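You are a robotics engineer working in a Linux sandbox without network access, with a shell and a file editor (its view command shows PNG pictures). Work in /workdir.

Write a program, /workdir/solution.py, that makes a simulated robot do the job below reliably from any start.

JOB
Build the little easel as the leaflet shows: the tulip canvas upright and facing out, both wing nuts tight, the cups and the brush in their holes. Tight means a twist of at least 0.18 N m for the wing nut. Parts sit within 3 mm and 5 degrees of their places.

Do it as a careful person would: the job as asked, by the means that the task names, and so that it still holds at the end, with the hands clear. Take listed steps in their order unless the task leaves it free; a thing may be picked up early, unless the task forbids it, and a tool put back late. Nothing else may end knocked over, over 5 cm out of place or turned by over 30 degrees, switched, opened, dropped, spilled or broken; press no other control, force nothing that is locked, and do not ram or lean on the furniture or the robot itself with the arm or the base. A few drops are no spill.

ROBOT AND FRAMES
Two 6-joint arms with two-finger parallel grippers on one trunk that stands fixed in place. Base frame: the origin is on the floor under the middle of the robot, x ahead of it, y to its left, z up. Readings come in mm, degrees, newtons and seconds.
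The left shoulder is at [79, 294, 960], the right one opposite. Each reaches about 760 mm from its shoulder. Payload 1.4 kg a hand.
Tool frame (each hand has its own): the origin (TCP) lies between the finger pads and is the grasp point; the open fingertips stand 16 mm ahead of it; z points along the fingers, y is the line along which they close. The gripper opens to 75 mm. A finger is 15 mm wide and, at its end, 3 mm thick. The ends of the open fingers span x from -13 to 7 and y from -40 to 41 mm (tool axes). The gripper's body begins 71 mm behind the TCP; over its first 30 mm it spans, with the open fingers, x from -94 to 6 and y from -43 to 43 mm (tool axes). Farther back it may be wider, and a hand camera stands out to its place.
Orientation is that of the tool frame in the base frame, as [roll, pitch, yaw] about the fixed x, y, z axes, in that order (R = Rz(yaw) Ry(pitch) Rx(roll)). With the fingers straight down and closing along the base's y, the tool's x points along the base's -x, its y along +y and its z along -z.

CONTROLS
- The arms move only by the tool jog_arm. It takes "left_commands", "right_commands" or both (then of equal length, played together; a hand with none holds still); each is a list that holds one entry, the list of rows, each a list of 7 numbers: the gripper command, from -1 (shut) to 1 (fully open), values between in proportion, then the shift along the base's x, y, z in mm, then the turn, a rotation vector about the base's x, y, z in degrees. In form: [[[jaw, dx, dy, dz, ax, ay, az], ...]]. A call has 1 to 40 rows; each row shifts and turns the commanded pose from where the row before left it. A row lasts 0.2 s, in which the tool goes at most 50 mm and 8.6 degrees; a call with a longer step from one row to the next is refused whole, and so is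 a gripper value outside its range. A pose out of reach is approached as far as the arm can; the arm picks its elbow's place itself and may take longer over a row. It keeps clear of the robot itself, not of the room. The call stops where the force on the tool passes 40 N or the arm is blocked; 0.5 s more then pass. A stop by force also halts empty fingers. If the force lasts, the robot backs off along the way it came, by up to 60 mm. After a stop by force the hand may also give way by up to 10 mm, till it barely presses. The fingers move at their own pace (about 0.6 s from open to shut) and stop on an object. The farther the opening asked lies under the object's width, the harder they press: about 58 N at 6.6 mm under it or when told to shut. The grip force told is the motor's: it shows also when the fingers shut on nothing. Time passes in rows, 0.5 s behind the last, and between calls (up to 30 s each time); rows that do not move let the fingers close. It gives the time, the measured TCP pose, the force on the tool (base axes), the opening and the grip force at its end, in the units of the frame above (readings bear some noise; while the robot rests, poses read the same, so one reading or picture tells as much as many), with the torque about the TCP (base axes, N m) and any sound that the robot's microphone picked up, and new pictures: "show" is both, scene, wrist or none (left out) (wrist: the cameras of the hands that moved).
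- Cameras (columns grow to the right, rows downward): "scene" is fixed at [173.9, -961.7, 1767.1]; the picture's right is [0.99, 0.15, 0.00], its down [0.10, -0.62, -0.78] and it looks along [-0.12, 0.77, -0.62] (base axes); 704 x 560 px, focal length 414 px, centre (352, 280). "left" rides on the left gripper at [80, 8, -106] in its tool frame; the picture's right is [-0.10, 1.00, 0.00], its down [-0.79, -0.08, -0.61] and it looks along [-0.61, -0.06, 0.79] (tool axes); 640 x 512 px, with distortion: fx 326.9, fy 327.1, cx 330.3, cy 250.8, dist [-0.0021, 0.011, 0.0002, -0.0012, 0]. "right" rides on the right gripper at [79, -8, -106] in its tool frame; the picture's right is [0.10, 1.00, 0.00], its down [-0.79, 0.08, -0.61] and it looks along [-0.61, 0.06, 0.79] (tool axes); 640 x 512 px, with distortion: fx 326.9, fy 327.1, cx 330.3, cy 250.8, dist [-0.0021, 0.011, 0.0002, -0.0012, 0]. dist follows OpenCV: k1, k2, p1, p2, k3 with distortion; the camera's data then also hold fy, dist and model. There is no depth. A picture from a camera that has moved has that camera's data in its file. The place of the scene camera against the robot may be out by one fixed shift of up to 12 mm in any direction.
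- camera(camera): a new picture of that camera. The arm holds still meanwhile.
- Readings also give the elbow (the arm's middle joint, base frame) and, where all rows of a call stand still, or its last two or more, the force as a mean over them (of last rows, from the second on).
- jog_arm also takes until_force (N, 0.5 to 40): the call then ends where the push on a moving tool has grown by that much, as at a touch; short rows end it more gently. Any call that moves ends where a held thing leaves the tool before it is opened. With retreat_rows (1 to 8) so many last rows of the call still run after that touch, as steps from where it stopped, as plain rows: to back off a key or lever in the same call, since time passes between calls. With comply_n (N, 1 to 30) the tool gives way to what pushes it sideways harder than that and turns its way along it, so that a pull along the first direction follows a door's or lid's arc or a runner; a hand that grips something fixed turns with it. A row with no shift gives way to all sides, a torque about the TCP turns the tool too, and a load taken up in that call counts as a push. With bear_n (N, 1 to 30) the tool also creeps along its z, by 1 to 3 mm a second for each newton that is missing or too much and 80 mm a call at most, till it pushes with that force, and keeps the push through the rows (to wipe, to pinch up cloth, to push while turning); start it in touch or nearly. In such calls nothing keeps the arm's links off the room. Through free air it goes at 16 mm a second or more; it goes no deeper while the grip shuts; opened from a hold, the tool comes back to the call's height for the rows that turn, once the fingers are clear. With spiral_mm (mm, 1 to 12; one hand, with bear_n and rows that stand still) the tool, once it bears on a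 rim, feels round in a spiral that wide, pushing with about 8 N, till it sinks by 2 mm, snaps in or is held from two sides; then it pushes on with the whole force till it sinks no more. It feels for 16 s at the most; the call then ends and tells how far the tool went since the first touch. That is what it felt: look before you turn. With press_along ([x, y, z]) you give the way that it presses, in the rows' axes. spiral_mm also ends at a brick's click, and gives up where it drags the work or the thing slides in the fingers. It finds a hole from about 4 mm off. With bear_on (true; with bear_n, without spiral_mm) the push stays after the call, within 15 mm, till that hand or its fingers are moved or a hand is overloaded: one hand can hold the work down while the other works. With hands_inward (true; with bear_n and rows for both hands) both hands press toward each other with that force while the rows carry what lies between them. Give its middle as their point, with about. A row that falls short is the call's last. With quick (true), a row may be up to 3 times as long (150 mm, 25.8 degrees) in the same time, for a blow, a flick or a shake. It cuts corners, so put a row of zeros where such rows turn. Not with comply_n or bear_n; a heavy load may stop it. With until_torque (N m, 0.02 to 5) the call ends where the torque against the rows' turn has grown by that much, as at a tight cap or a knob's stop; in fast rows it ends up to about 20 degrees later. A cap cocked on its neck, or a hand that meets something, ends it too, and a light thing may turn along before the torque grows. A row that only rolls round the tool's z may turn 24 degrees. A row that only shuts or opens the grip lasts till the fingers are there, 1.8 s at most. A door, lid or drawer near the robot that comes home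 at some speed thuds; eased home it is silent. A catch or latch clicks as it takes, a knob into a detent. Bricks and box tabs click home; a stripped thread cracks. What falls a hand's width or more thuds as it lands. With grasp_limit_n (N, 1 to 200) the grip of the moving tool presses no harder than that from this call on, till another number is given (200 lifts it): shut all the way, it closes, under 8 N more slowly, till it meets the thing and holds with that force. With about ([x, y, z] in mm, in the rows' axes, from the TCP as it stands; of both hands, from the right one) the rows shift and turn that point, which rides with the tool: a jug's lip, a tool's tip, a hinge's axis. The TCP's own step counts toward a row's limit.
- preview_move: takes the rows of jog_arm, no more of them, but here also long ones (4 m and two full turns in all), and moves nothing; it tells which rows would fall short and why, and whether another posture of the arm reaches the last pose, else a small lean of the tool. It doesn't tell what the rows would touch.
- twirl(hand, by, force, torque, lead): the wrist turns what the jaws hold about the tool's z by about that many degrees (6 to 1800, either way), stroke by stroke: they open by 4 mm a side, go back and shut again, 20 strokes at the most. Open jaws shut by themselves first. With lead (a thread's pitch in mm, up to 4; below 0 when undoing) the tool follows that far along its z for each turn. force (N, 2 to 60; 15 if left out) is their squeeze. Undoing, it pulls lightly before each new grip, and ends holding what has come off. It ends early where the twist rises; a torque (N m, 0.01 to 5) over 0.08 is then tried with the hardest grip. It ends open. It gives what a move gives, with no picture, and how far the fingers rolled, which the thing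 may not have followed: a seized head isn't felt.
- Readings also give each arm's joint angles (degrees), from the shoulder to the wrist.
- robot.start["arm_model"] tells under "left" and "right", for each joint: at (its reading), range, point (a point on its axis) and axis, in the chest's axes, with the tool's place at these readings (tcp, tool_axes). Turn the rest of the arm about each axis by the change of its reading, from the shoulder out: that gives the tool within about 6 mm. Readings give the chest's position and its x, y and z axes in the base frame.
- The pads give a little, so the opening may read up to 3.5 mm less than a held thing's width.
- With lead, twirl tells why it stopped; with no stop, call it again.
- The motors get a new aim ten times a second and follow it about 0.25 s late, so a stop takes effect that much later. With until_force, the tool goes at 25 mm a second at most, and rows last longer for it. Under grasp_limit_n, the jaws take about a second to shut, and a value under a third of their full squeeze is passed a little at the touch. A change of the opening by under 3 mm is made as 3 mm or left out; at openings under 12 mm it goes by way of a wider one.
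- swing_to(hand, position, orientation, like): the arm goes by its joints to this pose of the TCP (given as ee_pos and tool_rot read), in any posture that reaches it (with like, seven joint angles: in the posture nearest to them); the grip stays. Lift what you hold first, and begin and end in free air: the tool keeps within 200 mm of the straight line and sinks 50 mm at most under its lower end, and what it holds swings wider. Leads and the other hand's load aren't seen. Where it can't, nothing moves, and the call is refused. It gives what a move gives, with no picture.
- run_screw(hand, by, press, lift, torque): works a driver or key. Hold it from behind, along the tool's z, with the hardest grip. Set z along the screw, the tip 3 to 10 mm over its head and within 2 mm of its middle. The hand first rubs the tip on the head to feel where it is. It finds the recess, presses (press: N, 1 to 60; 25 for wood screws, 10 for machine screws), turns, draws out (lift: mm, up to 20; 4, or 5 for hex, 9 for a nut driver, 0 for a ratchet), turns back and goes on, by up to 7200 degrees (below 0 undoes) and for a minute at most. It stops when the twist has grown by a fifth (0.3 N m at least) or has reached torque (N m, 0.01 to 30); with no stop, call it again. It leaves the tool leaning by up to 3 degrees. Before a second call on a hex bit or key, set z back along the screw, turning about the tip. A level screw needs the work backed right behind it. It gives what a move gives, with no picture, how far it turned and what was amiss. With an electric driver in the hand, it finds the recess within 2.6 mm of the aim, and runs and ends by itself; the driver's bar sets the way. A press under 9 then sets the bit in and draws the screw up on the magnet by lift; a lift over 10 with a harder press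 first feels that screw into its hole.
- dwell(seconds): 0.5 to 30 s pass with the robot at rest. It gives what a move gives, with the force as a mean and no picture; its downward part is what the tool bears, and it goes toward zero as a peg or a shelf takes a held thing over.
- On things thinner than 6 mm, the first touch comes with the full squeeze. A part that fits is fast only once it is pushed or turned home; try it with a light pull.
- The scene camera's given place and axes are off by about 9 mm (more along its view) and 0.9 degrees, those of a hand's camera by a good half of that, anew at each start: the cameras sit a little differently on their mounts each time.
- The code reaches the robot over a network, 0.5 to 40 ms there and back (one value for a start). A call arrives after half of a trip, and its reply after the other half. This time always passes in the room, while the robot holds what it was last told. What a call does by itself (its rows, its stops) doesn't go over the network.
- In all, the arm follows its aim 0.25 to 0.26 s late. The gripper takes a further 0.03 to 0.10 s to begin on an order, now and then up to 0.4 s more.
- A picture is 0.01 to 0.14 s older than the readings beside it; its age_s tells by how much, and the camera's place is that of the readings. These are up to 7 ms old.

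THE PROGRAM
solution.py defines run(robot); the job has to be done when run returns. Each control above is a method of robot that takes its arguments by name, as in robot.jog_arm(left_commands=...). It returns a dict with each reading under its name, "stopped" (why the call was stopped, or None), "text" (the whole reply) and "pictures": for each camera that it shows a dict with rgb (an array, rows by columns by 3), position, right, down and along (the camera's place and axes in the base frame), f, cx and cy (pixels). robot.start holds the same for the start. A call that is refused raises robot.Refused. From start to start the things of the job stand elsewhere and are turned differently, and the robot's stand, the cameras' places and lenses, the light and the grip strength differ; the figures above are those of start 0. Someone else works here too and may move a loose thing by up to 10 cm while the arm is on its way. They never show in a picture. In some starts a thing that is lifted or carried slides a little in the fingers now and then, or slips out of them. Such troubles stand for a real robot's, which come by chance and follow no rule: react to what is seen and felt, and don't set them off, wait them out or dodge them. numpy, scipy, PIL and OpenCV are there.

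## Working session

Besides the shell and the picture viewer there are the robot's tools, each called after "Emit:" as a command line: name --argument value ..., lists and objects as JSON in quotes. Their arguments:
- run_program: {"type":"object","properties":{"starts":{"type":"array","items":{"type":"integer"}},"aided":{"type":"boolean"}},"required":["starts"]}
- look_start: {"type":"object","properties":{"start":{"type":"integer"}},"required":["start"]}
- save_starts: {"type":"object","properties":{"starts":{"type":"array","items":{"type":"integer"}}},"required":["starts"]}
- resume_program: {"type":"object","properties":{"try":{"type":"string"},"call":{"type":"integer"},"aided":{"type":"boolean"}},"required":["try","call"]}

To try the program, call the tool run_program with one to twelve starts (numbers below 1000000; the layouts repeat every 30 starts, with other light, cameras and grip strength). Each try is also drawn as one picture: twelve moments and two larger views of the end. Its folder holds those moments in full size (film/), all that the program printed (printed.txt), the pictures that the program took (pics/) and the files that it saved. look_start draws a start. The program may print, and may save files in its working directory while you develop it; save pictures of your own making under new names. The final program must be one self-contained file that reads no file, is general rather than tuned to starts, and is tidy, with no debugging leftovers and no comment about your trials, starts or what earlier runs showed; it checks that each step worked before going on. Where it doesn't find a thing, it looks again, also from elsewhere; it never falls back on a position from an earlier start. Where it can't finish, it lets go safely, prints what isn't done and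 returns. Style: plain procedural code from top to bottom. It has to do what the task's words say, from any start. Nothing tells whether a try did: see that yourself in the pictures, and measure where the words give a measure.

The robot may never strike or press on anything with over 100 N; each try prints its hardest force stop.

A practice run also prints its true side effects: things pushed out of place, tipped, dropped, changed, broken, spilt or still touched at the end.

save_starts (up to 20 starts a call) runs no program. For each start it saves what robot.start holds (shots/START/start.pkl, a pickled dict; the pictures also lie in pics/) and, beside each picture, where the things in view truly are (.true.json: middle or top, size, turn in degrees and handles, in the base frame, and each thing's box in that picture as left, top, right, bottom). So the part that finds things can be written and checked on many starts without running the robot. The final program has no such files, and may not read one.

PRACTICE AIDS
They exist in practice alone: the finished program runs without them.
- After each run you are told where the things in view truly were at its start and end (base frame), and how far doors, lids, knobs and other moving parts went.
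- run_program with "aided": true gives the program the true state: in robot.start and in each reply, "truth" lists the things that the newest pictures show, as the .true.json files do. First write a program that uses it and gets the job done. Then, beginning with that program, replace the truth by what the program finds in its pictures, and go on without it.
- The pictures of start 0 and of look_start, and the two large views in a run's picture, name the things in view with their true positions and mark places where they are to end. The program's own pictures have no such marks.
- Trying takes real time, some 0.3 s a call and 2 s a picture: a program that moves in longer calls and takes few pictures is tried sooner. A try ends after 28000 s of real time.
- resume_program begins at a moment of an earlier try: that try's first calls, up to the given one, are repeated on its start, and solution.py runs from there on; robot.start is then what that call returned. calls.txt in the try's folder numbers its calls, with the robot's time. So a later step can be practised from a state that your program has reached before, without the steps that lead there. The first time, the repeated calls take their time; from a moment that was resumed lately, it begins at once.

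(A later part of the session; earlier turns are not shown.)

Emit:
run_program --starts '[0,1,2,3,4,5,6,8,9,10,11,13]' --aided true

```text
start 0: the program ran to its end; ended at 47 s after 39 calls; force stops 0; side effects: none; picture: runs/036_start0/film.png
truly, at the start (base frame, mm): easel base middle [482.0, 7.0, 753.0], turned -89.0 degrees; canvas ledge middle [475.0, -245.0, 753.0], turned -88.0 degrees; tulip canvas middle [575.0, 260.0, 790.0], turned -90.0 degrees; canvas clamp middle [490.0, 239.0, 746.0], turned 73.0 degrees; easel crossbar middle [344.0, -123.0, 746.0], turned -68.0 degrees; red paintbrush middle [565.0, -180.0, 809.0], turned -90.0 degrees; easel upright middle [405.0, 288.0, 748.0], turned 90.0 degrees; ledge peg middle [503.0, 370.0, 747.0], turned 92.0 degrees; washer middle [565.0, -235.0, 757.0], turned -90.0 degrees; dipper cup middle [622.0, 44.0, 761.0], turned -170.0 degrees; easel upright middle [333.0, 310.0, 748.0], turned 87.0 degrees; ledge peg middle [616.0, -47.0, 747.0], turned 160.0 degrees; washer middle [565.0, -280.0, 757.0], turned -90.0 degrees; dipper cup middle [301.0, -260.0, 761.0], turned 176.0 degrees; wing nut middle [303.0, 11.0, 748.0], turned 142.0 degrees; wing nut middle [633.0, -249.0, 748.0], turned -74.0 degrees
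truly, at the end (base frame, mm): easel base middle [482.0, 7.0, 753.0], turned -89.0 degrees; canvas ledge middle [475.0, -245.0, 753.0], turned -88.0 degrees; tulip canvas middle [575.0, 260.0, 790.0], turned -90.0 degrees; canvas clamp middle [490.0, 239.0, 746.0], turned 73.0 degrees; easel crossbar middle [344.0, -123.0, 746.0], turned -68.0 degrees; red paintbrush middle [565.0, -180.0, 809.0], turned -90.0 degrees; easel upright middle [405.0, 288.0, 748.0], turned 90.0 degrees; ledge peg middle [503.0, 370.0, 747.0], turned 92.0 degrees; washer middle [565.0, -235.0, 757.0], turned -90.0 degrees; dipper cup middle [622.0, 44.0, 761.0], turned -170.0 degrees; easel upright middle [333.0, 310.0, 748.0], turned 87.0 degrees; ledge peg middle [616.0, -47.0, 747.0], turned 160.0 degrees; washer middle [565.0, -280.0, 757.0], turned -90.0 degrees; dipper cup middle [301.0, -260.0, 761.0], turned 176.0 degrees; wing nut middle [303.0, 11.0, 748.0], turned 142.0 degrees; wing nut middle [633.0, -249.0, 748.0], turned -74.0 degrees
surveyed 64 47.1

start 1: the program ran to its end; ended at 167 s after 63 calls; force stops 0; side effects: none; picture: runs/036_start1/film.png
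truly, at the start (base frame, mm): easel base middle [446.0, -69.0, 753.0], turned 96.0 degrees; canvas ledge middle [621.0, -210.0, 753.0], turned -91.0 degrees; tulip canvas middle [575.0, 160.0, 790.0], turned -90.0 degrees; canvas clamp middle [490.0, 205.0, 746.0], turned -83.0 degrees; easel crossbar middle [376.0, -322.0, 746.0], turned -61.0 degrees; red paintbrush middle [565.0, -280.0, 809.0], turned -90.0 degrees; easel upright middle [407.0, 208.0, 748.0], turned 89.0 degrees; ledge peg middle [266.0, 76.0, 747.0], turned -21.0 degrees; washer middle [565.0, -335.0, 757.0], turned -90.0 degrees; dipper cup middle [286.0, -122.0, 761.0], turned 134.0 degrees; easel upright middle [325.0, 215.0, 748.0], turned 93.0 degrees; ledge peg middle [574.0, 21.0, 747.0], turned -171.0 degrees; washer middle [565.0, -380.0, 757.0], turned -90.0 degrees; dipper cup middle [515.0, -495.0, 761.0], turned 116.0 degrees; wing nut middle [312.0, 18.0, 748.0], turned -118.0 degrees; wing nut middle [288.0, -273.0, 748.0], turned -94.0 degrees
truly, at the end (base frame, mm): easel base middle [446.0, -69.0, 753.0], turned 96.0 degrees; canvas ledge middle [621.0, -210.0, 753.0], turned -91.0 degrees; tulip canvas middle [575.0, 160.0, 790.0], turned -90.0 degrees; canvas clamp middle [490.0, 205.0, 746.0], turned -83.0 degrees; easel crossbar middle [376.0, -322.0, 746.0], turned -61.0 degrees; red paintbrush middle [565.0, -280.0, 809.0], turned -90.0 degrees; easel upright middle [407.0, 208.0, 748.0], turned 89.0 degrees; ledge peg middle [266.0, 76.0, 747.0], turned -21.0 degrees; washer middle [565.0, -335.0, 757.0], turned -90.0 degrees; dipper cup middle [286.0, -122.0, 761.0], turned 134.0 degrees; easel upright middle [325.0, 215.0, 748.0], turned 93.0 degrees; washer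 middle [565.0, -380.0, 757.0], turned -90.0 degrees; dipper cup middle [515.0, -495.0, 761.0], turned 116.0 degrees; leaflet middle [770.0, -83.0, 873.0], turned -91.0 degrees
surveyed 99 166.9

start 2: the program ran to its end; ended at 48 s after 40 calls; force stops 0; side effects: none; picture: runs/036_start2/film.png
truly, at the start (base frame, mm): easel base middle [481.0, 126.0, 753.0], turned -96.0 degrees; canvas ledge middle [424.0, -215.0, 753.0], turned 100.0 degrees; tulip canvas middle [525.0, 360.0, 790.0], turned -90.0 degrees; canvas clamp middle [466.0, 399.0, 746.0], turned -97.0 degrees; easel crossbar middle [299.0, -39.0, 746.0], turned 96.0 degrees; red paintbrush middle [515.0, -80.0, 809.0], turned -90.0 degrees; easel upright middle [350.0, 413.0, 748.0], turned 92.0 degrees; ledge peg middle [321.0, 227.0, 747.0], turned -172.0 degrees; washer middle [515.0, -135.0, 757.0], turned -90.0 degrees; dipper cup middle [302.0, -261.0, 761.0], turned 36.0 degrees; easel upright middle [247.0, 428.0, 748.0], turned 97.0 degrees; ledge peg middle [352.0, -31.0, 747.0], turned -35.0 degrees; washer middle [515.0, -180.0, 757.0], turned -90.0 degrees; wing nut middle [325.0, -195.0, 748.0], turned 15.0 degrees; wing nut middle [603.0, -105.0, 748.0], turned -168.0 degrees; leaflet middle [707.0, 182.0, 873.0], turned -91.0 degrees
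truly, at the end (base frame, mm): easel base middle [481.0, 126.0, 753.0], turned -96.0 degrees; canvas ledge middle [424.0, -215.0, 753.0], turned 100.0 degrees; tulip canvas middle [525.0, 360.0, 790.0], turned -90.0 degrees; canvas clamp middle [466.0, 399.0, 746.0], turned -97.0 degrees; easel crossbar middle [299.0, -39.0, 746.0], turned 96.0 degrees; red paintbrush middle [515.0, -80.0, 809.0], turned -90.0 degrees; easel upright middle [350.0, 413.0, 748.0], turned 92.0 degrees; ledge peg middle [321.0, 227.0, 747.0], turned -172.0 degrees; washer middle [515.0, -135.0, 757.0], turned -90.0 degrees; dipper cup middle [302.0, -261.0, 761.0], turned 36.0 degrees; easel upright middle [247.0, 428.0, 748.0], turned 97.0 degrees; ledge peg middle [352.0, -31.0, 747.0], turned -35.0 degrees; dipper cup middle [664.0, -71.0, 761.0], turned -162.0 degrees; wing nut middle [325.0, -195.0, 748.0], turned 15.0 degrees; wing nut middle [603.0, -105.0, 748.0], turned -168.0 degrees
surveyed 59 48.2

start 3: the program ran to its end; ended at 50 s after 40 calls; force stops 0; side effects: none; picture: runs/036_start3/film.png
truly, at the start (base frame, mm): easel base middle [443.0, -30.0, 753.0], turned -92.0 degrees; canvas ledge middle [437.0, -279.0, 753.0], turned 79.0 degrees; tulip canvas middle [525.0, 210.0, 790.0], turned -90.0 degrees; canvas clamp middle [593.0, 126.0, 746.0], turned 76.0 degrees; easel crossbar middle [580.0, -169.0, 746.0], turned -71.0 degrees; red paintbrush middle [515.0, -230.0, 809.0], turned -90.0 degrees; easel upright middle [347.0, 257.0, 748.0], turned 94.0 degrees; ledge peg middle [445.0, 149.0, 747.0], turned -40.0 degrees; washer middle [515.0, -285.0, 757.0], turned -90.0 degrees; dipper cup middle [279.0, -216.0, 761.0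], turned 87.0 degrees; easel upright middle [249.0, 245.0, 748.0], turned 89.0 degrees; ledge peg middle [596.0, -57.0, 747.0], turned -142.0 degrees; washer middle [515.0, -330.0, 757.0], turned -90.0 degrees; dipper cup middle [350.0, -314.0, 761.0], turned 113.0 degrees; wing nut middle [275.0, -273.0, 748.0], turned 11.0 degrees; wing nut middle [323.0, 77.0, 748.0], turned -180.0 degrees
truly, at the end (base frame, mm): easel base middle [443.0, -30.0, 753.0], turned -92.0 degrees; canvas ledge middle [437.0, -279.0, 753.0], turned 79.0 degrees; tulip canvas middle [525.0, 210.0, 790.0], turned -90.0 degrees; canvas clamp middle [593.0, 126.0, 746.0], turned 76.0 degrees; easel crossbar middle [580.0, -169.0, 746.0], turned -71.0 degrees; red paintbrush middle [515.0, -230.0, 809.0], turned -90.0 degrees; easel upright middle [347.0, 257.0, 748.0], turned 94.0 degrees; ledge peg middle [445.0, 149.0, 747.0], turned -40.0 degrees; washer middle [515.0, -285.0, 757.0], turned -90.0 degrees; dipper cup middle [279.0, -216.0, 761.0], turned 87.0 degrees; easel upright middle [249.0, 245.0, 748.0], turned 89.0 degrees; ledge peg middle [596.0, -57.0, 747.0], turned -142.0 degrees; washer middle [515.0, -330.0, 757.0], turned -90.0 degrees; dipper cup middle [350.0, -314.0, 761.0], turned 113.0 degrees; wing nut middle [275.0, -273.0, 748.0], turned 11.0 degrees; wing nut middle [323.0, 77.0, 748.0], turned -180.0 degrees
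surveyed 63 49.7

start 4: the program ran to its end; ended at 47 s after 39 calls; force stops 0; side effects: none; picture: runs/036_start4/film.png
truly, at the start (base frame, mm): easel base middle [488.0, 27.0, 753.0], turned -89.0 degrees; canvas ledge middle [477.0, -227.0, 753.0], turned -84.0 degrees; tulip canvas middle [575.0, 260.0, 790.0], turned -90.0 degrees; canvas clamp middle [501.0, 309.0, 746.0], turned -70.0 degrees; easel crossbar middle [337.0, -176.0, 746.0], turned 16.0 degrees; red paintbrush middle [565.0, -180.0, 809.0], turned -90.0 degrees; easel upright middle [402.0, 289.0, 748.0], turned 94.0 degrees; ledge peg middle [305.0, -79.0, 747.0], turned 93.0 degrees; washer middle [565.0, -235.0, 757.0], turned -90.0 degrees; dipper cup middle [632.0, -301.0, 761.0], turned -129.0 degrees; easel upright middle [299.0, 178.0, 748.0], turned 102.0 degrees; ledge peg middle [638.0, 48.0, 747.0], turned -147.0 degrees; washer middle [567.0, -278.0, 757.0], turned -85.0 degrees; dipper cup middle [337.0, -303.0, 761.0], turned 111.0 degrees; wing nut middle [641.0, -127.0, 748.0], turned 127.0 degrees; wing nut middle [314.0, 10.0, 748.0], turned -101.0 degrees
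truly, at the end (base frame, mm): easel base middle [488.0, 27.0, 753.0], turned -89.0 degrees; canvas ledge middle [477.0, -227.0, 753.0], turned -84.0 degrees; tulip canvas middle [575.0, 260.0, 790.0], turned -90.0 degrees; canvas clamp middle [501.0, 309.0, 746.0], turned -70.0 degrees; easel crossbar middle [337.0, -176.0, 746.0], turned 16.0 degrees; red paintbrush middle [565.0, -180.0, 809.0], turned -90.0 degrees; easel upright middle [402.0, 289.0, 748.0], turned 94.0 degrees; ledge peg middle [305.0, -79.0, 747.0], turned 93.0 degrees; washer middle [565.0, -235.0, 757.0], turned -90.0 degrees; dipper cup middle [632.0, -301.0, 761.0], turned -129.0 degrees; easel upright middle [299.0, 178.0, 748.0], turned 102.0 degrees; ledge peg middle [638.0, 48.0, 747.0], turned -147.0 degrees; washer middle [567.0, -278.0, 757.0], turned -85.0 degrees; dipper cup middle [337.0, -303.0, 761.0], turned 111.0 degrees; wing nut middle [641.0, -127.0, 748.0], turned 127.0 degrees; wing nut middle [314.0, 10.0, 748.0], turned -101.0 degrees
surveyed 63 46.9

start 5: the program did not end by itself; ended at 49 s after 40 calls; force stops 0; side effects: none; picture: runs/036_start5/film.png
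truly, at the start (base frame, mm): easel base middle [423.0, 169.0, 753.0], turned -91.0 degrees; canvas ledge middle [390.0, -211.0, 753.0], turned 95.0 degrees; tulip canvas middle [475.0, 410.0, 790.0], turned -90.0 degrees; canvas clamp middle [384.0, 415.0, 746.0], turned -88.0 degrees; easel crossbar middle [249.0, -235.0, 746.0], turned -14.0 degrees; red paintbrush middle [465.0, -30.0, 809.0], turned -90.0 degrees; easel upright middle [294.0, 431.0, 748.0], turned 92.0 degrees; ledge peg middle [277.0, 245.0, 747.0], turned -64.0 degrees; washer middle [458.0, -87.0, 757.0], turned -87.0 degrees; dipper cup middle [201.0, 190.0, 761.0], turned -31.0 degrees; easel upright middle [177.0, 420.0, 748.0], turned 91.0 degrees; ledge peg middle [231.0, 44.0, 747.0], turned 92.0 degrees; washer middle [465.0, -130.0, 757.0], turned -90.0 degrees; dipper cup middle [539.0, -142.0, 761.0], turned -98.0 degrees; wing nut middle [536.0, -18.0, 748.0], turned 127.0 degrees; wing nut middle [278.0, -153.0, 748.0], turned 22.0 degrees
truly, at the end (base frame, mm): easel base middle [423.0, 169.0, 753.0], turned -91.0 degrees; canvas ledge middle [390.0, -211.0, 753.0], turned 95.0 degrees; tulip canvas middle [475.0, 410.0, 790.0], turned -90.0 degrees; canvas clamp middle [384.0, 415.0, 746.0], turned -88.0 degrees; easel crossbar middle [249.0, -235.0, 746.0], turned -14.0 degrees; red paintbrush middle [465.0, -30.0, 809.0], turned -90.0 degrees; easel upright middle [294.0, 431.0, 748.0], turned 92.0 degrees; ledge peg middle [277.0, 245.0, 747.0], turned -64.0 degrees; easel upright middle [177.0, 420.0, 748.0], turned 91.0 degrees; ledge peg middle [231.0, 44.0, 747.0], turned 92.0 degrees; wing nut middle [536.0, -18.0, 748.0], turned 127.0 degrees; wing nut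 middle [278.0, -153.0, 748.0], turned 22.0 degrees

start 6: the program ran to its end; ended at 48 s after 40 calls; force stops 0; side effects: none; picture: runs/036_start6/film.png
truly, at the start (base frame, mm): easel base middle [534.0, -3.0, 753.0], turned 93.0 degrees; canvas ledge middle [439.0, -254.0, 753.0], turned -86.0 degrees; tulip canvas middle [525.0, 260.0, 790.0], turned -90.0 degrees; canvas clamp middle [455.0, 313.0, 746.0], turned -92.0 degrees; easel crossbar middle [318.0, -361.0, 746.0], turned 129.0 degrees; red paintbrush middle [515.0, -180.0, 809.0], turned -90.0 degrees; easel upright middle [372.0, 305.0, 748.0], turned 96.0 degrees; ledge peg middle [356.0, 15.0, 747.0], turned 179.0 degrees; washer middle [512.0, -237.0, 757.0], turned -91.0 degrees; dipper cup middle [380.0, -104.0, 761.0], turned -5.0 degrees; easel upright middle [287.0, 279.0, 748.0], turned 88.0 degrees; ledge peg middle [244.0, -47.0, 747.0], turned -172.0 degrees; washer middle [515.0, -280.0, 757.0], turned -90.0 degrees; dipper cup middle [324.0, -163.0, 761.0], turned -52.0 degrees; wing nut middle [353.0, 164.0, 748.0], turned 147.0 degrees; wing nut middle [401.0, 12.0, 748.0], turned -73.0 degrees
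truly, at the end (base frame, mm): easel base middle [534.0, -3.0, 753.0], turned 93.0 degrees; canvas ledge middle [439.0, -254.0, 753.0], turned -86.0 degrees; tulip canvas middle [525.0, 260.0, 790.0], turned -90.0 degrees; canvas clamp middle [455.0, 313.0, 746.0], turned -92.0 degrees; easel crossbar middle [318.0, -361.0, 746.0], turned 129.0 degrees; easel upright middle [372.0, 305.0, 748.0], turned 96.0 degrees; ledge peg middle [356.0, 15.0, 747.0], turned 179.0 degrees; washer middle [512.0, -237.0, 757.0], turned -91.0 degrees; dipper cup middle [380.0, -104.0, 761.0], turned -5.0 degrees; easel upright middle [287.0, 279.0, 748.0], turned 88.0 degrees; ledge peg middle [244.0, -47.0, 747.0], turned -172.0 degrees; washer middle [515.0, -280.0, 757.0], turned -90.0 degrees; dipper cup middle [324.0, -163.0, 761.0], turned -52.0 degrees; wing nut middle [353.0, 164.0, 748.0], turned 147.0 degrees; wing nut middle [401.0, 12.0, 748.0], turned -73.0 degrees
surveyed 64 48.0

start 8: the program ran to its end; ended at 48 s after 40 calls; force stops 0; side effects: none; picture: runs/036_start8/film.png
truly, at the start (base frame, mm): easel base middle [519.0, -6.0, 753.0], turned 11.0 degrees; canvas ledge middle [440.0, -260.0, 753.0], turned -17.0 degrees; tulip canvas middle [575.0, 260.0, 790.0], turned -90.0 degrees; canvas clamp middle [497.0, 245.0, 746.0], turned -84.0 degrees; easel crossbar middle [708.0, -353.0, 746.0], turned 79.0 degrees; red paintbrush middle [565.0, -180.0, 809.0], turned -90.0 degrees; easel upright middle [415.0, 229.0, 748.0], turned 86.0 degrees; ledge peg middle [343.0, -25.0, 747.0], turned 84.0 degrees; washer middle [565.0, -235.0, 757.0], turned -90.0 degrees; dipper cup middle [309.0, -113.0, 761.0], turned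 134.0 degrees; easel upright middle [307.0, 161.0, 748.0], turned 72.0 degrees; ledge peg middle [300.0, -222.0, 747.0], turned -98.0 degrees; washer middle [565.0, -280.0, 757.0], turned -90.0 degrees; dipper cup middle [454.0, -420.0, 761.0], turned -73.0 degrees; wing nut middle [364.0, -142.0, 748.0], turned 9.0 degrees; wing nut middle [422.0, -141.0, 748.0], turned -122.0 degrees
truly, at the end (base frame, mm): easel base middle [519.0, -6.0, 753.0], turned 11.0 degrees; canvas ledge middle [440.0, -260.0, 753.0], turned -17.0 degrees; tulip canvas middle [575.0, 260.0, 790.0], turned -90.0 degrees; canvas clamp middle [497.0, 245.0, 746.0], turned -84.0 degrees; easel crossbar middle [708.0, -353.0, 746.0], turned 79.0 degrees; red paintbrush middle [565.0, -180.0, 809.0], turned -90.0 degrees; easel upright middle [415.0, 229.0, 748.0], turned 86.0 degrees; ledge peg middle [343.0, -25.0, 747.0], turned 84.0 degrees; washer middle [565.0, -235.0, 757.0], turned -90.0 degrees; dipper cup middle [309.0, -113.0, 761.0], turned 134.0 degrees; easel upright middle [307.0, 161.0, 748.0], turned 72.0 degrees; ledge peg middle [300.0, -222.0, 747.0], turned -98.0 degrees; washer middle [565.0, -280.0, 757.0], turned -90.0 degrees; dipper cup middle [454.0, -420.0, 761.0], turned -73.0 degrees; wing nut middle [364.0, -142.0, 748.0], turned 9.0 degrees; wing nut middle [422.0, -141.0, 748.0], turned -122.0 degrees
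surveyed 63 48.5

start 9: the program ran to its end; ended at 49 s after 40 calls; force stops 0; side effects: none; picture: runs/036_start9/film.png
truly, at the start (base frame, mm): easel base middle [504.0, -12.0, 753.0], turned -90.0 degrees; canvas ledge middle [500.0, -322.0, 753.0], turned 89.0 degrees; tulip canvas middle [575.0, 260.0, 790.0], turned -90.0 degrees; canvas clamp middle [489.0, 226.0, 746.0], turned -83.0 degrees; easel crossbar middle [672.0, -325.0, 746.0], turned -40.0 degrees; red paintbrush middle [565.0, -180.0, 809.0], turned -90.0 degrees; easel upright middle [408.0, 249.0, 748.0], turned 87.0 degrees; ledge peg middle [382.0, -2.0, 747.0], turned 156.0 degrees; washer middle [573.0, -236.0, 757.0], turned -92.0 degrees; dipper cup middle [359.0, -327.0, 761.0], turned 1.0 degrees; easel upright middle [282.0, 252.0, 748.0], turned 87.0 degrees; ledge peg middle [337.0, 90.0, 747.0], turned 174.0 degrees; washer middle [565.0, -281.0, 757.0], turned -95.0 degrees; dipper cup middle [287.0, -105.0, 761.0], turned -135.0 degrees; wing nut middle [314.0, -161.0, 748.0], turned 109.0 degrees; wing nut middle [625.0, 11.0, 748.0], turned -120.0 degrees
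truly, at the end (base frame, mm): easel base middle [504.0, -12.0, 753.0], turned -90.0 degrees; canvas ledge middle [500.0, -322.0, 753.0], turned 89.0 degrees; tulip canvas middle [575.0, 260.0, 790.0], turned -90.0 degrees; canvas clamp middle [489.0, 226.0, 746.0], turned -83.0 degrees; easel crossbar middle [672.0, -325.0, 746.0], turned -40.0 degrees; red paintbrush middle [565.0, -180.0, 809.0], turned -90.0 degrees; easel upright middle [408.0, 249.0, 748.0], turned 87.0 degrees; ledge peg middle [382.0, -2.0, 747.0], turned 156.0 degrees; washer middle [573.0, -236.0, 757.0], turned -92.0 degrees; dipper cup middle [359.0, -327.0, 761.0], turned 1.0 degrees; easel upright middle [282.0, 252.0, 748.0], turned 87.0 degrees; ledge peg middle [337.0, 90.0, 747.0], turned 174.0 degrees; washer middle [565.0, -281.0, 757.0], turned -95.0 degrees; dipper cup middle [287.0, -105.0, 761.0], turned -135.0 degrees; wing nut middle [314.0, -161.0, 748.0], turned 109.0 degrees; wing nut middle [625.0, 11.0, 748.0], turned -120.0 degrees
surveyed 64 48.8

start 10: the program ran to its end; ended at 195 s after 70 calls; force stops 0; side effects: none; picture: runs/036_start10/film.png
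truly, at the start (base frame, mm): easel base middle [471.0, 70.0, 753.0], turned -86.0 degrees; canvas ledge middle [441.0, -352.0, 753.0], turned 15.0 degrees; tulip canvas middle [475.0, 310.0, 790.0], turned -90.0 degrees; canvas clamp middle [380.0, 350.0, 746.0], turned 89.0 degrees; easel crossbar middle [269.0, -129.0, 746.0], turned -24.0 degrees; red paintbrush middle [465.0, -130.0, 809.0], turned -90.0 degrees; easel upright middle [305.0, 338.0, 748.0], turned 90.0 degrees; ledge peg middle [339.0, 66.0, 747.0], turned -1.0 degrees; washer middle [474.0, -187.0, 757.0], turned -87.0 degrees; dipper cup middle [322.0, -221.0, 761.0], turned -3.0 degrees; easel upright middle [230.0, 369.0, 748.0], turned 85.0 degrees; ledge peg middle [272.0, 63.0, 747.0], turned 132.0 degrees; washer middle [465.0, -230.0, 757.0], turned -90.0 degrees; dipper cup middle [537.0, -236.0, 761.0], turned 31.0 degrees; wing nut middle [194.0, 53.0, 748.0], turned -7.0 degrees; leaflet middle [699.0, 94.0, 873.0], turned -86.0 degrees
truly, at the end (base frame, mm): easel base middle [471.0, 70.0, 753.0], turned -86.0 degrees; canvas ledge middle [441.0, -352.0, 753.0], turned 15.0 degrees; tulip canvas middle [475.0, 310.0, 790.0], turned -90.0 degrees; canvas clamp middle [380.0, 350.0, 746.0], turned 89.0 degrees; easel crossbar middle [269.0, -129.0, 746.0], turned -24.0 degrees; red paintbrush middle [465.0, -130.0, 809.0], turned -90.0 degrees; easel upright middle [305.0, 338.0, 748.0], turned 90.0 degrees; ledge peg middle [339.0, 66.0, 747.0], turned -1.0 degrees; washer middle [474.0, -187.0, 757.0], turned -87.0 degrees; dipper cup middle [322.0, -221.0, 761.0], turned -3.0 degrees; easel upright middle [230.0, 369.0, 748.0], turned 85.0 degrees; ledge peg middle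 [272.0, 63.0, 747.0], turned 132.0 degrees; washer middle [465.0, -230.0, 757.0], turned -90.0 degrees; dipper cup middle [537.0, -236.0, 761.0], turned 31.0 degrees; wing nut middle [170.0, 121.0, 748.0], turned -42.0 degrees; wing nut middle [194.0, 53.0, 748.0], turned -7.0 degrees
stopped the nut 1 was not found

start 11: the program ran to its end; ended at 49 s after 40 calls; force stops 0; side effects: none; picture: runs/036_start11/film.png
truly, at the start (base frame, mm): easel base middle [390.0, 70.0, 753.0], turned -90.0 degrees; canvas ledge middle [377.0, -185.0, 753.0], turned -94.0 degrees; tulip canvas middle [475.0, 310.0, 790.0], turned -90.0 degrees; canvas clamp middle [386.0, 338.0, 746.0], turned -97.0 degrees; easel crossbar middle [529.0, 9.0, 746.0], turned -112.0 degrees; red paintbrush middle [465.0, -130.0, 809.0], turned -90.0 degrees; easel upright middle [294.0, 318.0, 748.0], turned 88.0 degrees; ledge peg middle [203.0, 190.0, 747.0], turned 90.0 degrees; washer middle [454.0, -183.0, 757.0], turned -93.0 degrees; dipper cup middle [272.0, -202.0, 761.0], turned 39.0 degrees; easel upright middle [200.0, 340.0, 748.0], turned 96.0 degrees; ledge peg middle [236.0, -38.0, 747.0], turned 107.0 degrees; washer middle [465.0, -230.0, 757.0], turned -90.0 degrees; dipper cup middle [205.0, -281.0, 761.0], turned -68.0 degrees; wing nut middle [273.0, 43.0, 748.0], turned -148.0 degrees; wing nut middle [538.0, 120.0, 748.0], turned 76.0 degrees
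truly, at the end (base frame, mm): easel base middle [390.0, 70.0, 753.0], turned -90.0 degrees; canvas ledge middle [377.0, -185.0, 753.0], turned -94.0 degrees; tulip canvas middle [475.0, 310.0, 790.0], turned -90.0 degrees; canvas clamp middle [386.0, 338.0, 746.0], turned -97.0 degrees; easel crossbar middle [529.0, 9.0, 746.0], turned -112.0 degrees; red paintbrush middle [465.0, -130.0, 809.0], turned -90.0 degrees; easel upright middle [294.0, 318.0, 748.0], turned 88.0 degrees; washer middle [454.0, -183.0, 757.0], turned -93.0 degrees; dipper cup middle [272.0, -202.0, 761.0], turned 39.0 degrees; easel upright middle [200.0, 340.0, 748.0], turned 96.0 degrees; ledge peg middle [236.0, -38.0, 747.0], turned 107.0 degrees; washer middle [465.0, -230.0, 757.0], turned -90.0 degrees; dipper cup middle [205.0, -281.0, 761.0], turned -68.0 degrees; wing nut middle [273.0, 43.0, 748.0], turned -148.0 degrees; wing nut middle [538.0, 120.0, 748.0], turned 76.0 degrees
surveyed 63 48.9

start 13: the program ran to its end; ended at 48 s after 40 calls; force stops 0; side effects: none; picture: runs/036_start13/film.png
truly, at the start (base frame, mm): easel base middle [466.0, 40.0, 753.0], turned -90.0 degrees; canvas ledge middle [427.0, -325.0, 753.0], turned 127.0 degrees; tulip canvas middle [575.0, 260.0, 790.0], turned -90.0 degrees; canvas clamp middle [492.0, 360.0, 746.0], turned 101.0 degrees; easel crossbar middle [349.0, -130.0, 746.0], turned 12.0 degrees; red paintbrush middle [565.0, -180.0, 809.0], turned -90.0 degrees; easel upright middle [399.0, 320.0, 748.0], turned 91.0 degrees; ledge peg middle [338.0, 88.0, 747.0], turned -90.0 degrees; washer middle [555.0, -237.0, 757.0], turned -92.0 degrees; dipper cup middle [638.0, -128.0, 761.0],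 turned -177.0 degrees; easel upright middle [311.0, 236.0, 748.0], turned 92.0 degrees; ledge peg middle [630.0, -1.0, 747.0], turned -17.0 degrees; washer middle [565.0, -280.0, 757.0], turned -90.0 degrees; dipper cup middle [278.0, -281.0, 761.0], turned -32.0 degrees; wing nut middle [630.0, 77.0, 748.0], turned 89.0 degrees; wing nut middle [345.0, 0.0, 748.0], turned 53.0 degrees
truly, at the end (base frame, mm): easel base middle [466.0, 40.0, 753.0], turned -90.0 degrees; canvas ledge middle [427.0, -325.0, 753.0], turned 127.0 degrees; tulip canvas middle [575.0, 260.0, 790.0], turned -90.0 degrees; canvas clamp middle [492.0, 360.0, 746.0], turned 101.0 degrees; easel crossbar middle [349.0, -130.0, 746.0], turned 12.0 degrees; red paintbrush middle [565.0, -180.0, 809.0], turned -90.0 degrees; easel upright middle [399.0, 320.0, 748.0], turned 91.0 degrees; ledge peg middle [338.0, 88.0, 747.0], turned -90.0 degrees; washer middle [555.0, -237.0, 757.0], turned -92.0 degrees; dipper cup middle [638.0, -128.0, 761.0], turned -177.0 degrees; easel upright middle [311.0, 236.0, 748.0], turned 92.0 degrees; ledge peg middle [630.0, -1.0, 747.0], turned -17.0 degrees; washer middle [565.0, -280.0, 757.0], turned -90.0 degrees; dipper cup middle [278.0, -281.0, 761.0], turned -32.0 degrees; wing nut middle [630.0, 77.0, 748.0], turned 89.0 degrees; wing nut middle [345.0, 0.0, 748.0], turned 53.0 degrees
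surveyed 64 47.5
```

```bash
cd /workdir; for s in 5 10 1; do echo "## $s"; ls runs/036_start$s; cat runs/036_start$s/printed.txt | tail -20; grep -v "  fit\|calibrate\|mount" runs/036_start$s/log.txt | cut -c1-260 | tail -32; done; free -m; nproc
```

```text
## 5
calls.pk
calls.txt
film
film.png
fits.pk
log.txt
pics
printed.txt
solution.py
views.pk
[40] base [402. 150.] -90.0 [(111, np.float64(0.97)), (279, np.float64(0.96)), (212, np.float64(1.0)), (130, np.float64(1.0)), (92, np.float64(1.0)), (256, np.float64(0.99)), (48, np.float64(0.94)), (163, np.float64(0.98)), (297, np.float64(0.97)), (128, np.fl
[40] base [407.77 169.66] -90.5 [(111, np.float64(0.97)), (279, np.float64(0.96)), (212, np.float64(1.0)), (130, np.float64(1.0)), (92, np.float64(1.0)), (256, np.float64(0.99)), (49, np.float64(0.96)), (163, np.float64(0.98)), (297, np.float64(0.97)), (128, n
[40] base [407.81 169.68] -90.49 [(111, np.float64(0.97)), (279, np.float64(0.96)), (212, np.float64(1.0)), (130, np.float64(1.0)), (92, np.float64(1.0)), (256, np.float64(0.99)), (49, np.float64(0.96)), (163, np.float64(0.98)), (297, np.float64(0.97)), (128, 
[40] locate leaflet [0.86 0.61] [0.86 0.59] [0.86 0.57] [0.86 0.57]
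## 10
calls.pk
calls.txt
film
film.png
fits.pk
log.txt
pics
printed.txt
solution.py
views.pk
stopped the nut 1 was not found
[40] base [490.  70.] -85.0 [(100, np.float64(0.91)), (252, np.float64(0.95)), (225, np.float64(0.97)), (205, np.float64(0.99)), (196, np.float64(0.99)), (222, np.float64(0.98)), (22, np.float64(0.22)), (195, np.float64(0.91)), (160, np.float64(0.96)), (287, n
[40] base [461.95  69.39] -85.54 [(100, np.float64(0.91)), (252, np.float64(0.95)), (225, np.float64(0.96)), (205, np.float64(0.99)), (196, np.float64(0.99)), (222, np.float64(0.98)), (27, np.float64(0.82)), (195, np.float64(0.91)), (160, np.float64(0.96)), (2
[40] base [462.15  69.92] -85.46 [(100, np.float64(0.9)), (252, np.float64(0.95)), (225, np.float64(0.97)), (205, np.float64(0.99)), (196, np.float64(0.99)), (222, np.float64(0.98)), (27, np.float64(0.82)), (195, np.float64(0.91)), (160, np.float64(0.96)), (28
[40] locate leaflet [0.85 0.7 ] [0.85 0.68] [0.85 0.65] [0.85 0.64]
[40] locate ledge [0.79 1.12] [0.79 0.9 ] [0.45 1.12] [0.43 0.9 ]
[40] locate rack [0.69 1.2 ] [0.69 0.92] [0.68 0.94] [0.29 1.2 ]
[40] locate clamp [0.96 1.51] [0.96 1.27] [0.96 1.26] [0.96 0.99]
[40] locate upright 1 [0.77 1.56] [0.78 1.31] [0.68 1.52] [0.79 1.19]
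[40] locate upright 2 [0.68 1.52] [0.68 1.34] [0.71 1.14] [0.68 1.18]
[40] locate crossbar [0.86 1.17] [0.86 1.17] [0.87 1.01] [0.87 1.01]
[40] locate stand [0.91 1.02] [0.91 1.02] [0.92 0.81] [0.91 0.81]
[40] tulips {-1: [0.0, np.float32(0.05393036), np.float32(0.062238846), np.float32(0.057065744), np.float32(0.015155721)], 1: [0.0]}
[40] locate cup 1 [0.83 1.29] [0.83 1.29] [0.8  1.36] [0.8  1.36]
[40] locate cup 2 [0.8  1.36] [0.8  1.36] [0.85 0.62] [0.83 0.62]
[40] locate peg 1 [0.77 1.39] [0.75 1.17] [0.86 0.66] [0.59 0.84]
[40] locate peg 2 [0.75 1.17] [0.86 0.66] [0.86 0.54] [0.8  0.65]
[40] locate nut 1 [0.45 0.63] [0.45 0.58] [0.42 0.56] [0.39 0.63]
[40] locate nut 2 [0.45 0.63] [0.45 0.58] [0.42 0.56] [0.39 0.63]
[40] locate nut 1 [0.45 0.63] [0.45 0.58] [0.42 0.56] [0.39 0.63]
[42] locate nut 1 [0.45 0.63] [0.44 0.56] [0.42 0.56] [0.39 0.63]
[44] locate nut 1 [0.45 0.63] [0.45 0.58] [0.42 0.56] [0.39 0.63]
[47] locate nut 1 [0.45 0.63] [0.45 0.58] [0.42 0.56] [0.39 0.63]
[49] locate nut 1 [0.45 0.63] [0.45 0.58] [0.42 0.56] [0.39 0.63]
[51] locate nut 1 [0.45 0.63] [0.45 0.58] [0.42 0.56] [0.39 0.63]
[54] locate nut 1 [0.45 0.63] [0.45 0.58] [0.42 0.56] [0.39 0.63]
[56] locate nut 1 [0.45 0.63] [0.45 0.58] [0.39 0.63] [0.37 0.58]
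[59] locate nut 1 [0.45 0.63] [0.45 0.58] [0.39 0.63] [0.37 0.58]
[61] locate nut 1 [0.45 0.63] [0.45 0.58] [0.42 0.56] [0.39 0.63]
[64] locate nut 1 [0.45 0.63] [0.45 0.58] [0.42 0.56] [0.39 0.63]
[67] locate nut 1 [0.45 0.63] [0.45 0.58] [0.42 0.56] [0.39 0.63]
## 1
calls.pk
calls.txt
film
film.png
fits.pk
log.txt
pics
printed.txt
solution.py
state_63.pk
views.pk
surveyed 99 166.9
[40] base [448. -74.] 95.0 [(55, np.float64(0.95)), (244, np.float64(0.97)), (182, np.float64(0.97)), (288, np.float64(0.98)), (267, np.float64(0.99)), (247, np.float64(0.98)), (86, np.float64(0.99)), (250, np.float64(0.98)), (260, np.float64(0.97)), (166, np.
[40] base [435.88 -68.01] 95.98 [(55, np.float64(0.95)), (244, np.float64(0.97)), (182, np.float64(0.97)), (288, np.float64(0.98)), (267, np.float64(0.99)), (247, np.float64(0.98)), (86, np.float64(0.99)), (250, np.float64(0.98)), (260, np.float64(0.97)), (166
[40] base [435.86 -68.01] 95.98 [(55, np.float64(0.95)), (244, np.float64(0.97)), (182, np.float64(0.97)), (288, np.float64(0.98)), (267, np.float64(0.99)), (247, np.float64(0.98)), (86, np.float64(0.99)), (250, np.float64(0.98)), (260, np.float64(0.97)), (166
[40] locate leaflet [0.33 0.51] [0.27 0.51] [0.23 0.51] [0.22 0.52]
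[40] locate ledge [0.31 0.77] [0.3  0.77] [0.28 0.74] [0.29 0.67]
[40] locate rack [0.7  1.15] [0.35 1.15] [0.23 0.97] [0.22 0.98]
[40] locate clamp [0.93 1.42] [0.93 1.17] [0.93 1.16] [0.72 1.42]
[40] locate upright 1 [0.8  1.38] [0.78 1.35] [0.8  1.23] [0.78 1.24]
[40] locate upright 2 [0.78 1.35] [0.78 1.24] [0.78 1.12] [0.78 1.04]
[40] locate crossbar [0.91 1.37] [0.91 1.37] [0.91 1.14] [0.91 1.14]
[40] locate stand [0.91 0.91] [0.91 0.91] [0.91 0.73] [0.91 0.73]
[40] tulips {-1: [0.0, np.float32(0.05502895), np.float32(0.04376683), np.float32(0.059641395), np.float32(0.056745473)], 1: [0.0]}
[40] locate cup 1 [0.83 1.35] [0.83 1.35] [0.86 1.22] [0.86 1.22]
[40] locate cup 2 [0.86 1.22] [0.86 1.22] [0.85 0.65] [0.78 0.65]
[40] locate peg 1 [0.77 1.26] [0.8  1.07] [0.8  0.78] [0.77 0.77]
[40] locate peg 2 [0.8  1.07] [0.8  0.78] [0.83 0.71] [0.82 0.61]
[40] locate nut 1 [0.64 1.32] [0.62 1.32] [0.65 1.03] [0.65 1.03]
[40] locate nut 2 [0.65 1.03] [0.65 1.03] [0.51 0.57] [0.48 0.57]
[40] locate leaflet [0.29 0.69] [0.28 0.68] [0.27 0.65] [0.27 0.61]
[42] locate leaflet [0.29 0.69] [0.28 0.68] [0.27 0.65] [0.27 0.61]
[45] locate leaflet [0.3  0.65] [0.25 0.69] [0.24 0.68] [0.21 0.69]
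[47] locate leaflet [0.32 0.65] [0.32 0.62] [0.28 0.68] [0.23 0.68]
[50] locate leaflet [0.33 0.65] [0.31 0.68] [0.33 0.59] [0.32 0.62]
[53] locate leaflet [0.33 0.65] [0.31 0.68] [0.33 0.59] [0.32 0.62]
[55] locate leaflet [0.85 0.56] [0.3  0.79] [0.27 0.77] [0.18 0.77]
[55] locate ledge [0.38 0.78] [0.31 0.96] [0.27 0.96] [0.29 0.79]
[58] locate ledge [0.38 0.78] [0.31 0.96] [0.27 0.96] [0.29 0.79]
[61] locate ledge [0.38 0.78] [0.31 0.96] [0.27 0.96] [0.29 0.79]
[63] locate ledge [0.89 0.83] [0.52 0.83] [0.5  0.77] [0.48 0.77]
[63] things {'base': [436.0, -68.0, 96.0], 'rack': [556.0, -278.0, 0.0], 'brush': [556.0, -278.0, 0.0], 'washer 1': [556.0, -333.0, 0.0], 'washer 2': [556.0, -378.0, 0.0], 'clamp': [494.0, 209.0, -83.0], 'upright 1': [395.0, 127.0, 89.0], 'upright 2': [318.0, 
 [ 858.  518.]]
               total        used        free      shared  buff/cache   available
Mem:            3984         278        3798          13          63        3705
Swap:              0           0           0
2
```

```bash
cd /workdir && dmesg 2>/dev/null | tail -5; cat /sys/fs/cgroup/memory.events 2>/dev/null; cat /sys/fs/cgroup/memory.peak /sys/fs/cgroup/memory.max 2>/dev/null; ls runs/036_start10/pics | head -80 | tr '\n' ' '; cat dev.py tools_m.py | head -80
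```

```text
000_left.json 000_left.png 000_right.json 000_right.png 000_scene.json 000_scene.png 005_left.json 005_left.png 007_left.json 007_left.png 009_left.json 009_left.png 012_left.json 012_left.png 014_left.json 014_left.png 017_left.json 017_left.png 019_left.json 019_left.png 021_left.json 021_left.png 024_left.json 024_left.png 027_right.json 027_right.png 030_right.json 030_right.png 032_right.json 032_right.png 034_right.json 034_right.png 037_right.json 037_right.png 039_right.json 039_right.png 042_right.json 042_right.png 044_right.json 044_right.png 046_right.json 046_right.png 051_right.json 051_right.png 054_right.json 054_right.png 058_left.json 058_left.png 061_left.json 061_left.png 064_left.json 064_left.png 068_right.json 068_right.png 071_right.json 071_right.png 075_left.json 075_left.png 078_left.json 078_left.png 082_right.json 082_right.png 086_left.json 086_left.png 090_right.json 090_right.png import sys,os,glob
os.chdir('/workdir')
for f in ('kin','vis','models','parts','ctl','plan','find'):
    if os.path.exists(f'src/{f}.py'): exec(compile(open(f'src/{f}.py').read(),f'src/{f}.py','exec'))
from tools_m import *
np.set_printoptions(precision=2,suppress=True,linewidth=180)
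def campose(p): return frame(p['position'],Rotation.from_matrix(np.array([p['right'],p['down'],p['along']]).T).as_matrix())
def draw(view,items,scale=3,crop=None,pad=15,flip=True):
    im=view['rgb'][:,:,::-1].astype(np.uint8); uvs=[]
    for model,C,*o in items:
        pts,_,_=contour(view,model,C,*o); uvs.append(project(view,apply(C,pts)))
    if crop is None:
        a=np.vstack(uvs); crop=(max(0,int(a[:,0].min()-pad)),max(0,int(a[:,1].min()-pad)),int(a[:,0].max()+pad),int(a[:,1].max()+pad))
    im=im[crop[1]:crop[3],crop[0]:crop[2]]
    if scale>50: scale=scale/max(im.shape[:2])
    im=cv2.resize(im,None,fx=scale,fy=scale,interpolation=cv2.INTER_CUBIC)
    for k,uv in enumerate(uvs):
        for u,v in (uv-crop[:2]+0.5)*scale-0.5: cv2.circle(im,(int(u*8),int(v*8)),8,((255,255,0),(255,0,255),(0,255,0),(0,0,255))[k%4],-1,cv2.LINE_AA,3)
    return np.ascontiguousarray(im[::-1,::-1]) if flip else im
def rectify(view,C,x0,x1,y0,y1,z,s=6,grid=10):
    g=np.stack(np.meshgrid(x0+(np.arange((x1-x0)*s))/s,y1-np.arange((y1-y0)*s)/s,[z]),-1)[:,:,0]
    im=sample(view['rgb'],project(view,apply(C,g)))[:,:,::-1].astype(np.uint8).copy(); ov=im.copy()
    for x in range(int(np.ceil(x0/grid))*grid,x1,grid):
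        cv2.line(ov,((x-x0)*s,0),((x-x0)*s,9999),(255,255,255),1); cv2.putText(im,str(x),((x-x0)*s+1,10),0,0.35,(255,255,0),1)
    for y in range(int(np.ceil(y0/grid))*grid,y1,grid):
        cv2.line(ov,(0,(y1-y)*s),(9999,(y1-y)*s),(255,255,255),1); cv2.putText(im,str(y),(0,(y1-y)*s-1),0,0.35,(255,255,0),1)
    return cv2.addWeighted(im,0.75,ov,0.25,0)
import json
def run_views(d):
    """views of a run (lazy): list of dicts with 'file'"""
    vs=loadall(d+'/views.pk'); fs=[f for f in sorted(glob.glob(d+'/pics/*.png')) if not os.path.basename(f).startswith('000_') and ('left.png' in f or 'right.png' in f)]
    if len(fs)!=len(vs): print('count mismatch',len(fs),len(vs))
    for v,f in zip(vs,fs): v['file']=f
    return vs
def full(v):
    w=make_view({'rgb':cv2.imread(v['file'])[:,:,::-1],'f':v['fx'],'fy':v['fy'],'cx':v['cx'],'cy':v['cy'],'dist':v['dist']}); w.update(v)
    w['blocked']=cover(w,gripper(round(v['opening'])),inv(v['mount']),3); return w
def rd(r,h): return frame(r[h+'_ee_pos'],Rotation.from_euler('xyz',r[h+'_tool_rot'],degrees=True).as_matrix())
def log(*a): pass
def truth_pose(t):
    c=np.array(t['centre'],float); n=t['name']; T=shift(*c)@rz(t['yaw'])
    return T
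def calibrated(d,verbose=False):
    """survey views of a run, calibrated against the base (found by truth)"""
    vs=[full(v) for v in run_views(d)]
    S.clear(); S.update(sights=[],errors={h:ARM_USUAL.copy() for h in SIDE},mount={})
    for v in vs: S['mount'][v['hand']]=v['mount']
    tr={}
    for v in vs:
        for t in v['truth'] or []: tr[(t['name'],tuple(t['centre']))]=t
    b=[t for t in tr.values() if t['name']=='easel base'][0]
    S['marks']=[truth_pose(b)@shift(z=13)]
    vs=[v for v in vs if v['opening']>70]
    for rnd in range(2):
        S['sights']=[]
        for v in vs:
            v['pose']=camera_pose(v['hand'],v['q']); C=inv(v['pose'])@S['marks'][0]
            if rnd==0: C=best_shift(v,BASE,C,45)
            r=fit(v,BASE,C,[30,30,30,8,8,8],widths=(8,6,4,2.5,1.5,1,.8))
            if verbose: print(v['n'],r['count'],round(r['support'],2))
            if r['support']>.75 and r['count']>100: note_sight(v,r,0)
        calibrate()
    for v in vs: v['pose']=camera_pose(v['hand'],v['q'])
    return vs,list(tr.values())
def show_fits(d,ns,out='tmp/a.png',cols=3,size=480,pad=25,crop=True):
    fs=loadall(d+'/fits.pk'); vs={v['n']:v for v in run_views(d)}; ims=[]
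    for n in ns:
        im=cv2.imread(vs[n]['file']); own=[f for f in fs if f['n']==n]
        a=np.vstack([f['uv'] for f in own]+[np.zeros((0,2))])
        c=(max(0,int(a[:,0].min()-pad)),max(0,int(a[:,1].min()-pad)),int(a[:,0].max()+pad),int(a[:,1].max()+pad)) if len(a) and crop else (0,0,640,512)
        im=im[c[1]:c[3],c[0]:c[2]]; sc=size/max(im.shape[:2]); im=cv2.resize(im,None,fx=sc,fy=sc,interpolation=cv2.INTER_CUBIC)
        for k,f in enumerate(own):
            for u,v in (f['uv']-c[:2]+0.5)*sc-0.5: cv2.circle(im,(int(u*8),int(v*8)),6,((255,255,0),(255,0,255),(0,255,0),(0,0,255))[k%4],-1,cv2.LINE_AA,3)
        im=np.ascontiguousarray(im[::-1,::-1]); cv2.putText(im,'%d %s'%(n,vs[n]['hand'][0]),(3,14),0,0.5,(0,255,255),1); ims.append(im)
    montage(ims,out,cols)
import cv2, numpy as np, sys
def montage(files, out, cols=3, rot=False, scale=1.0, crop=None):
    ims=[]
    for f in files:
        im=cv2.imread(f) if isinstance(f,str) else f
```

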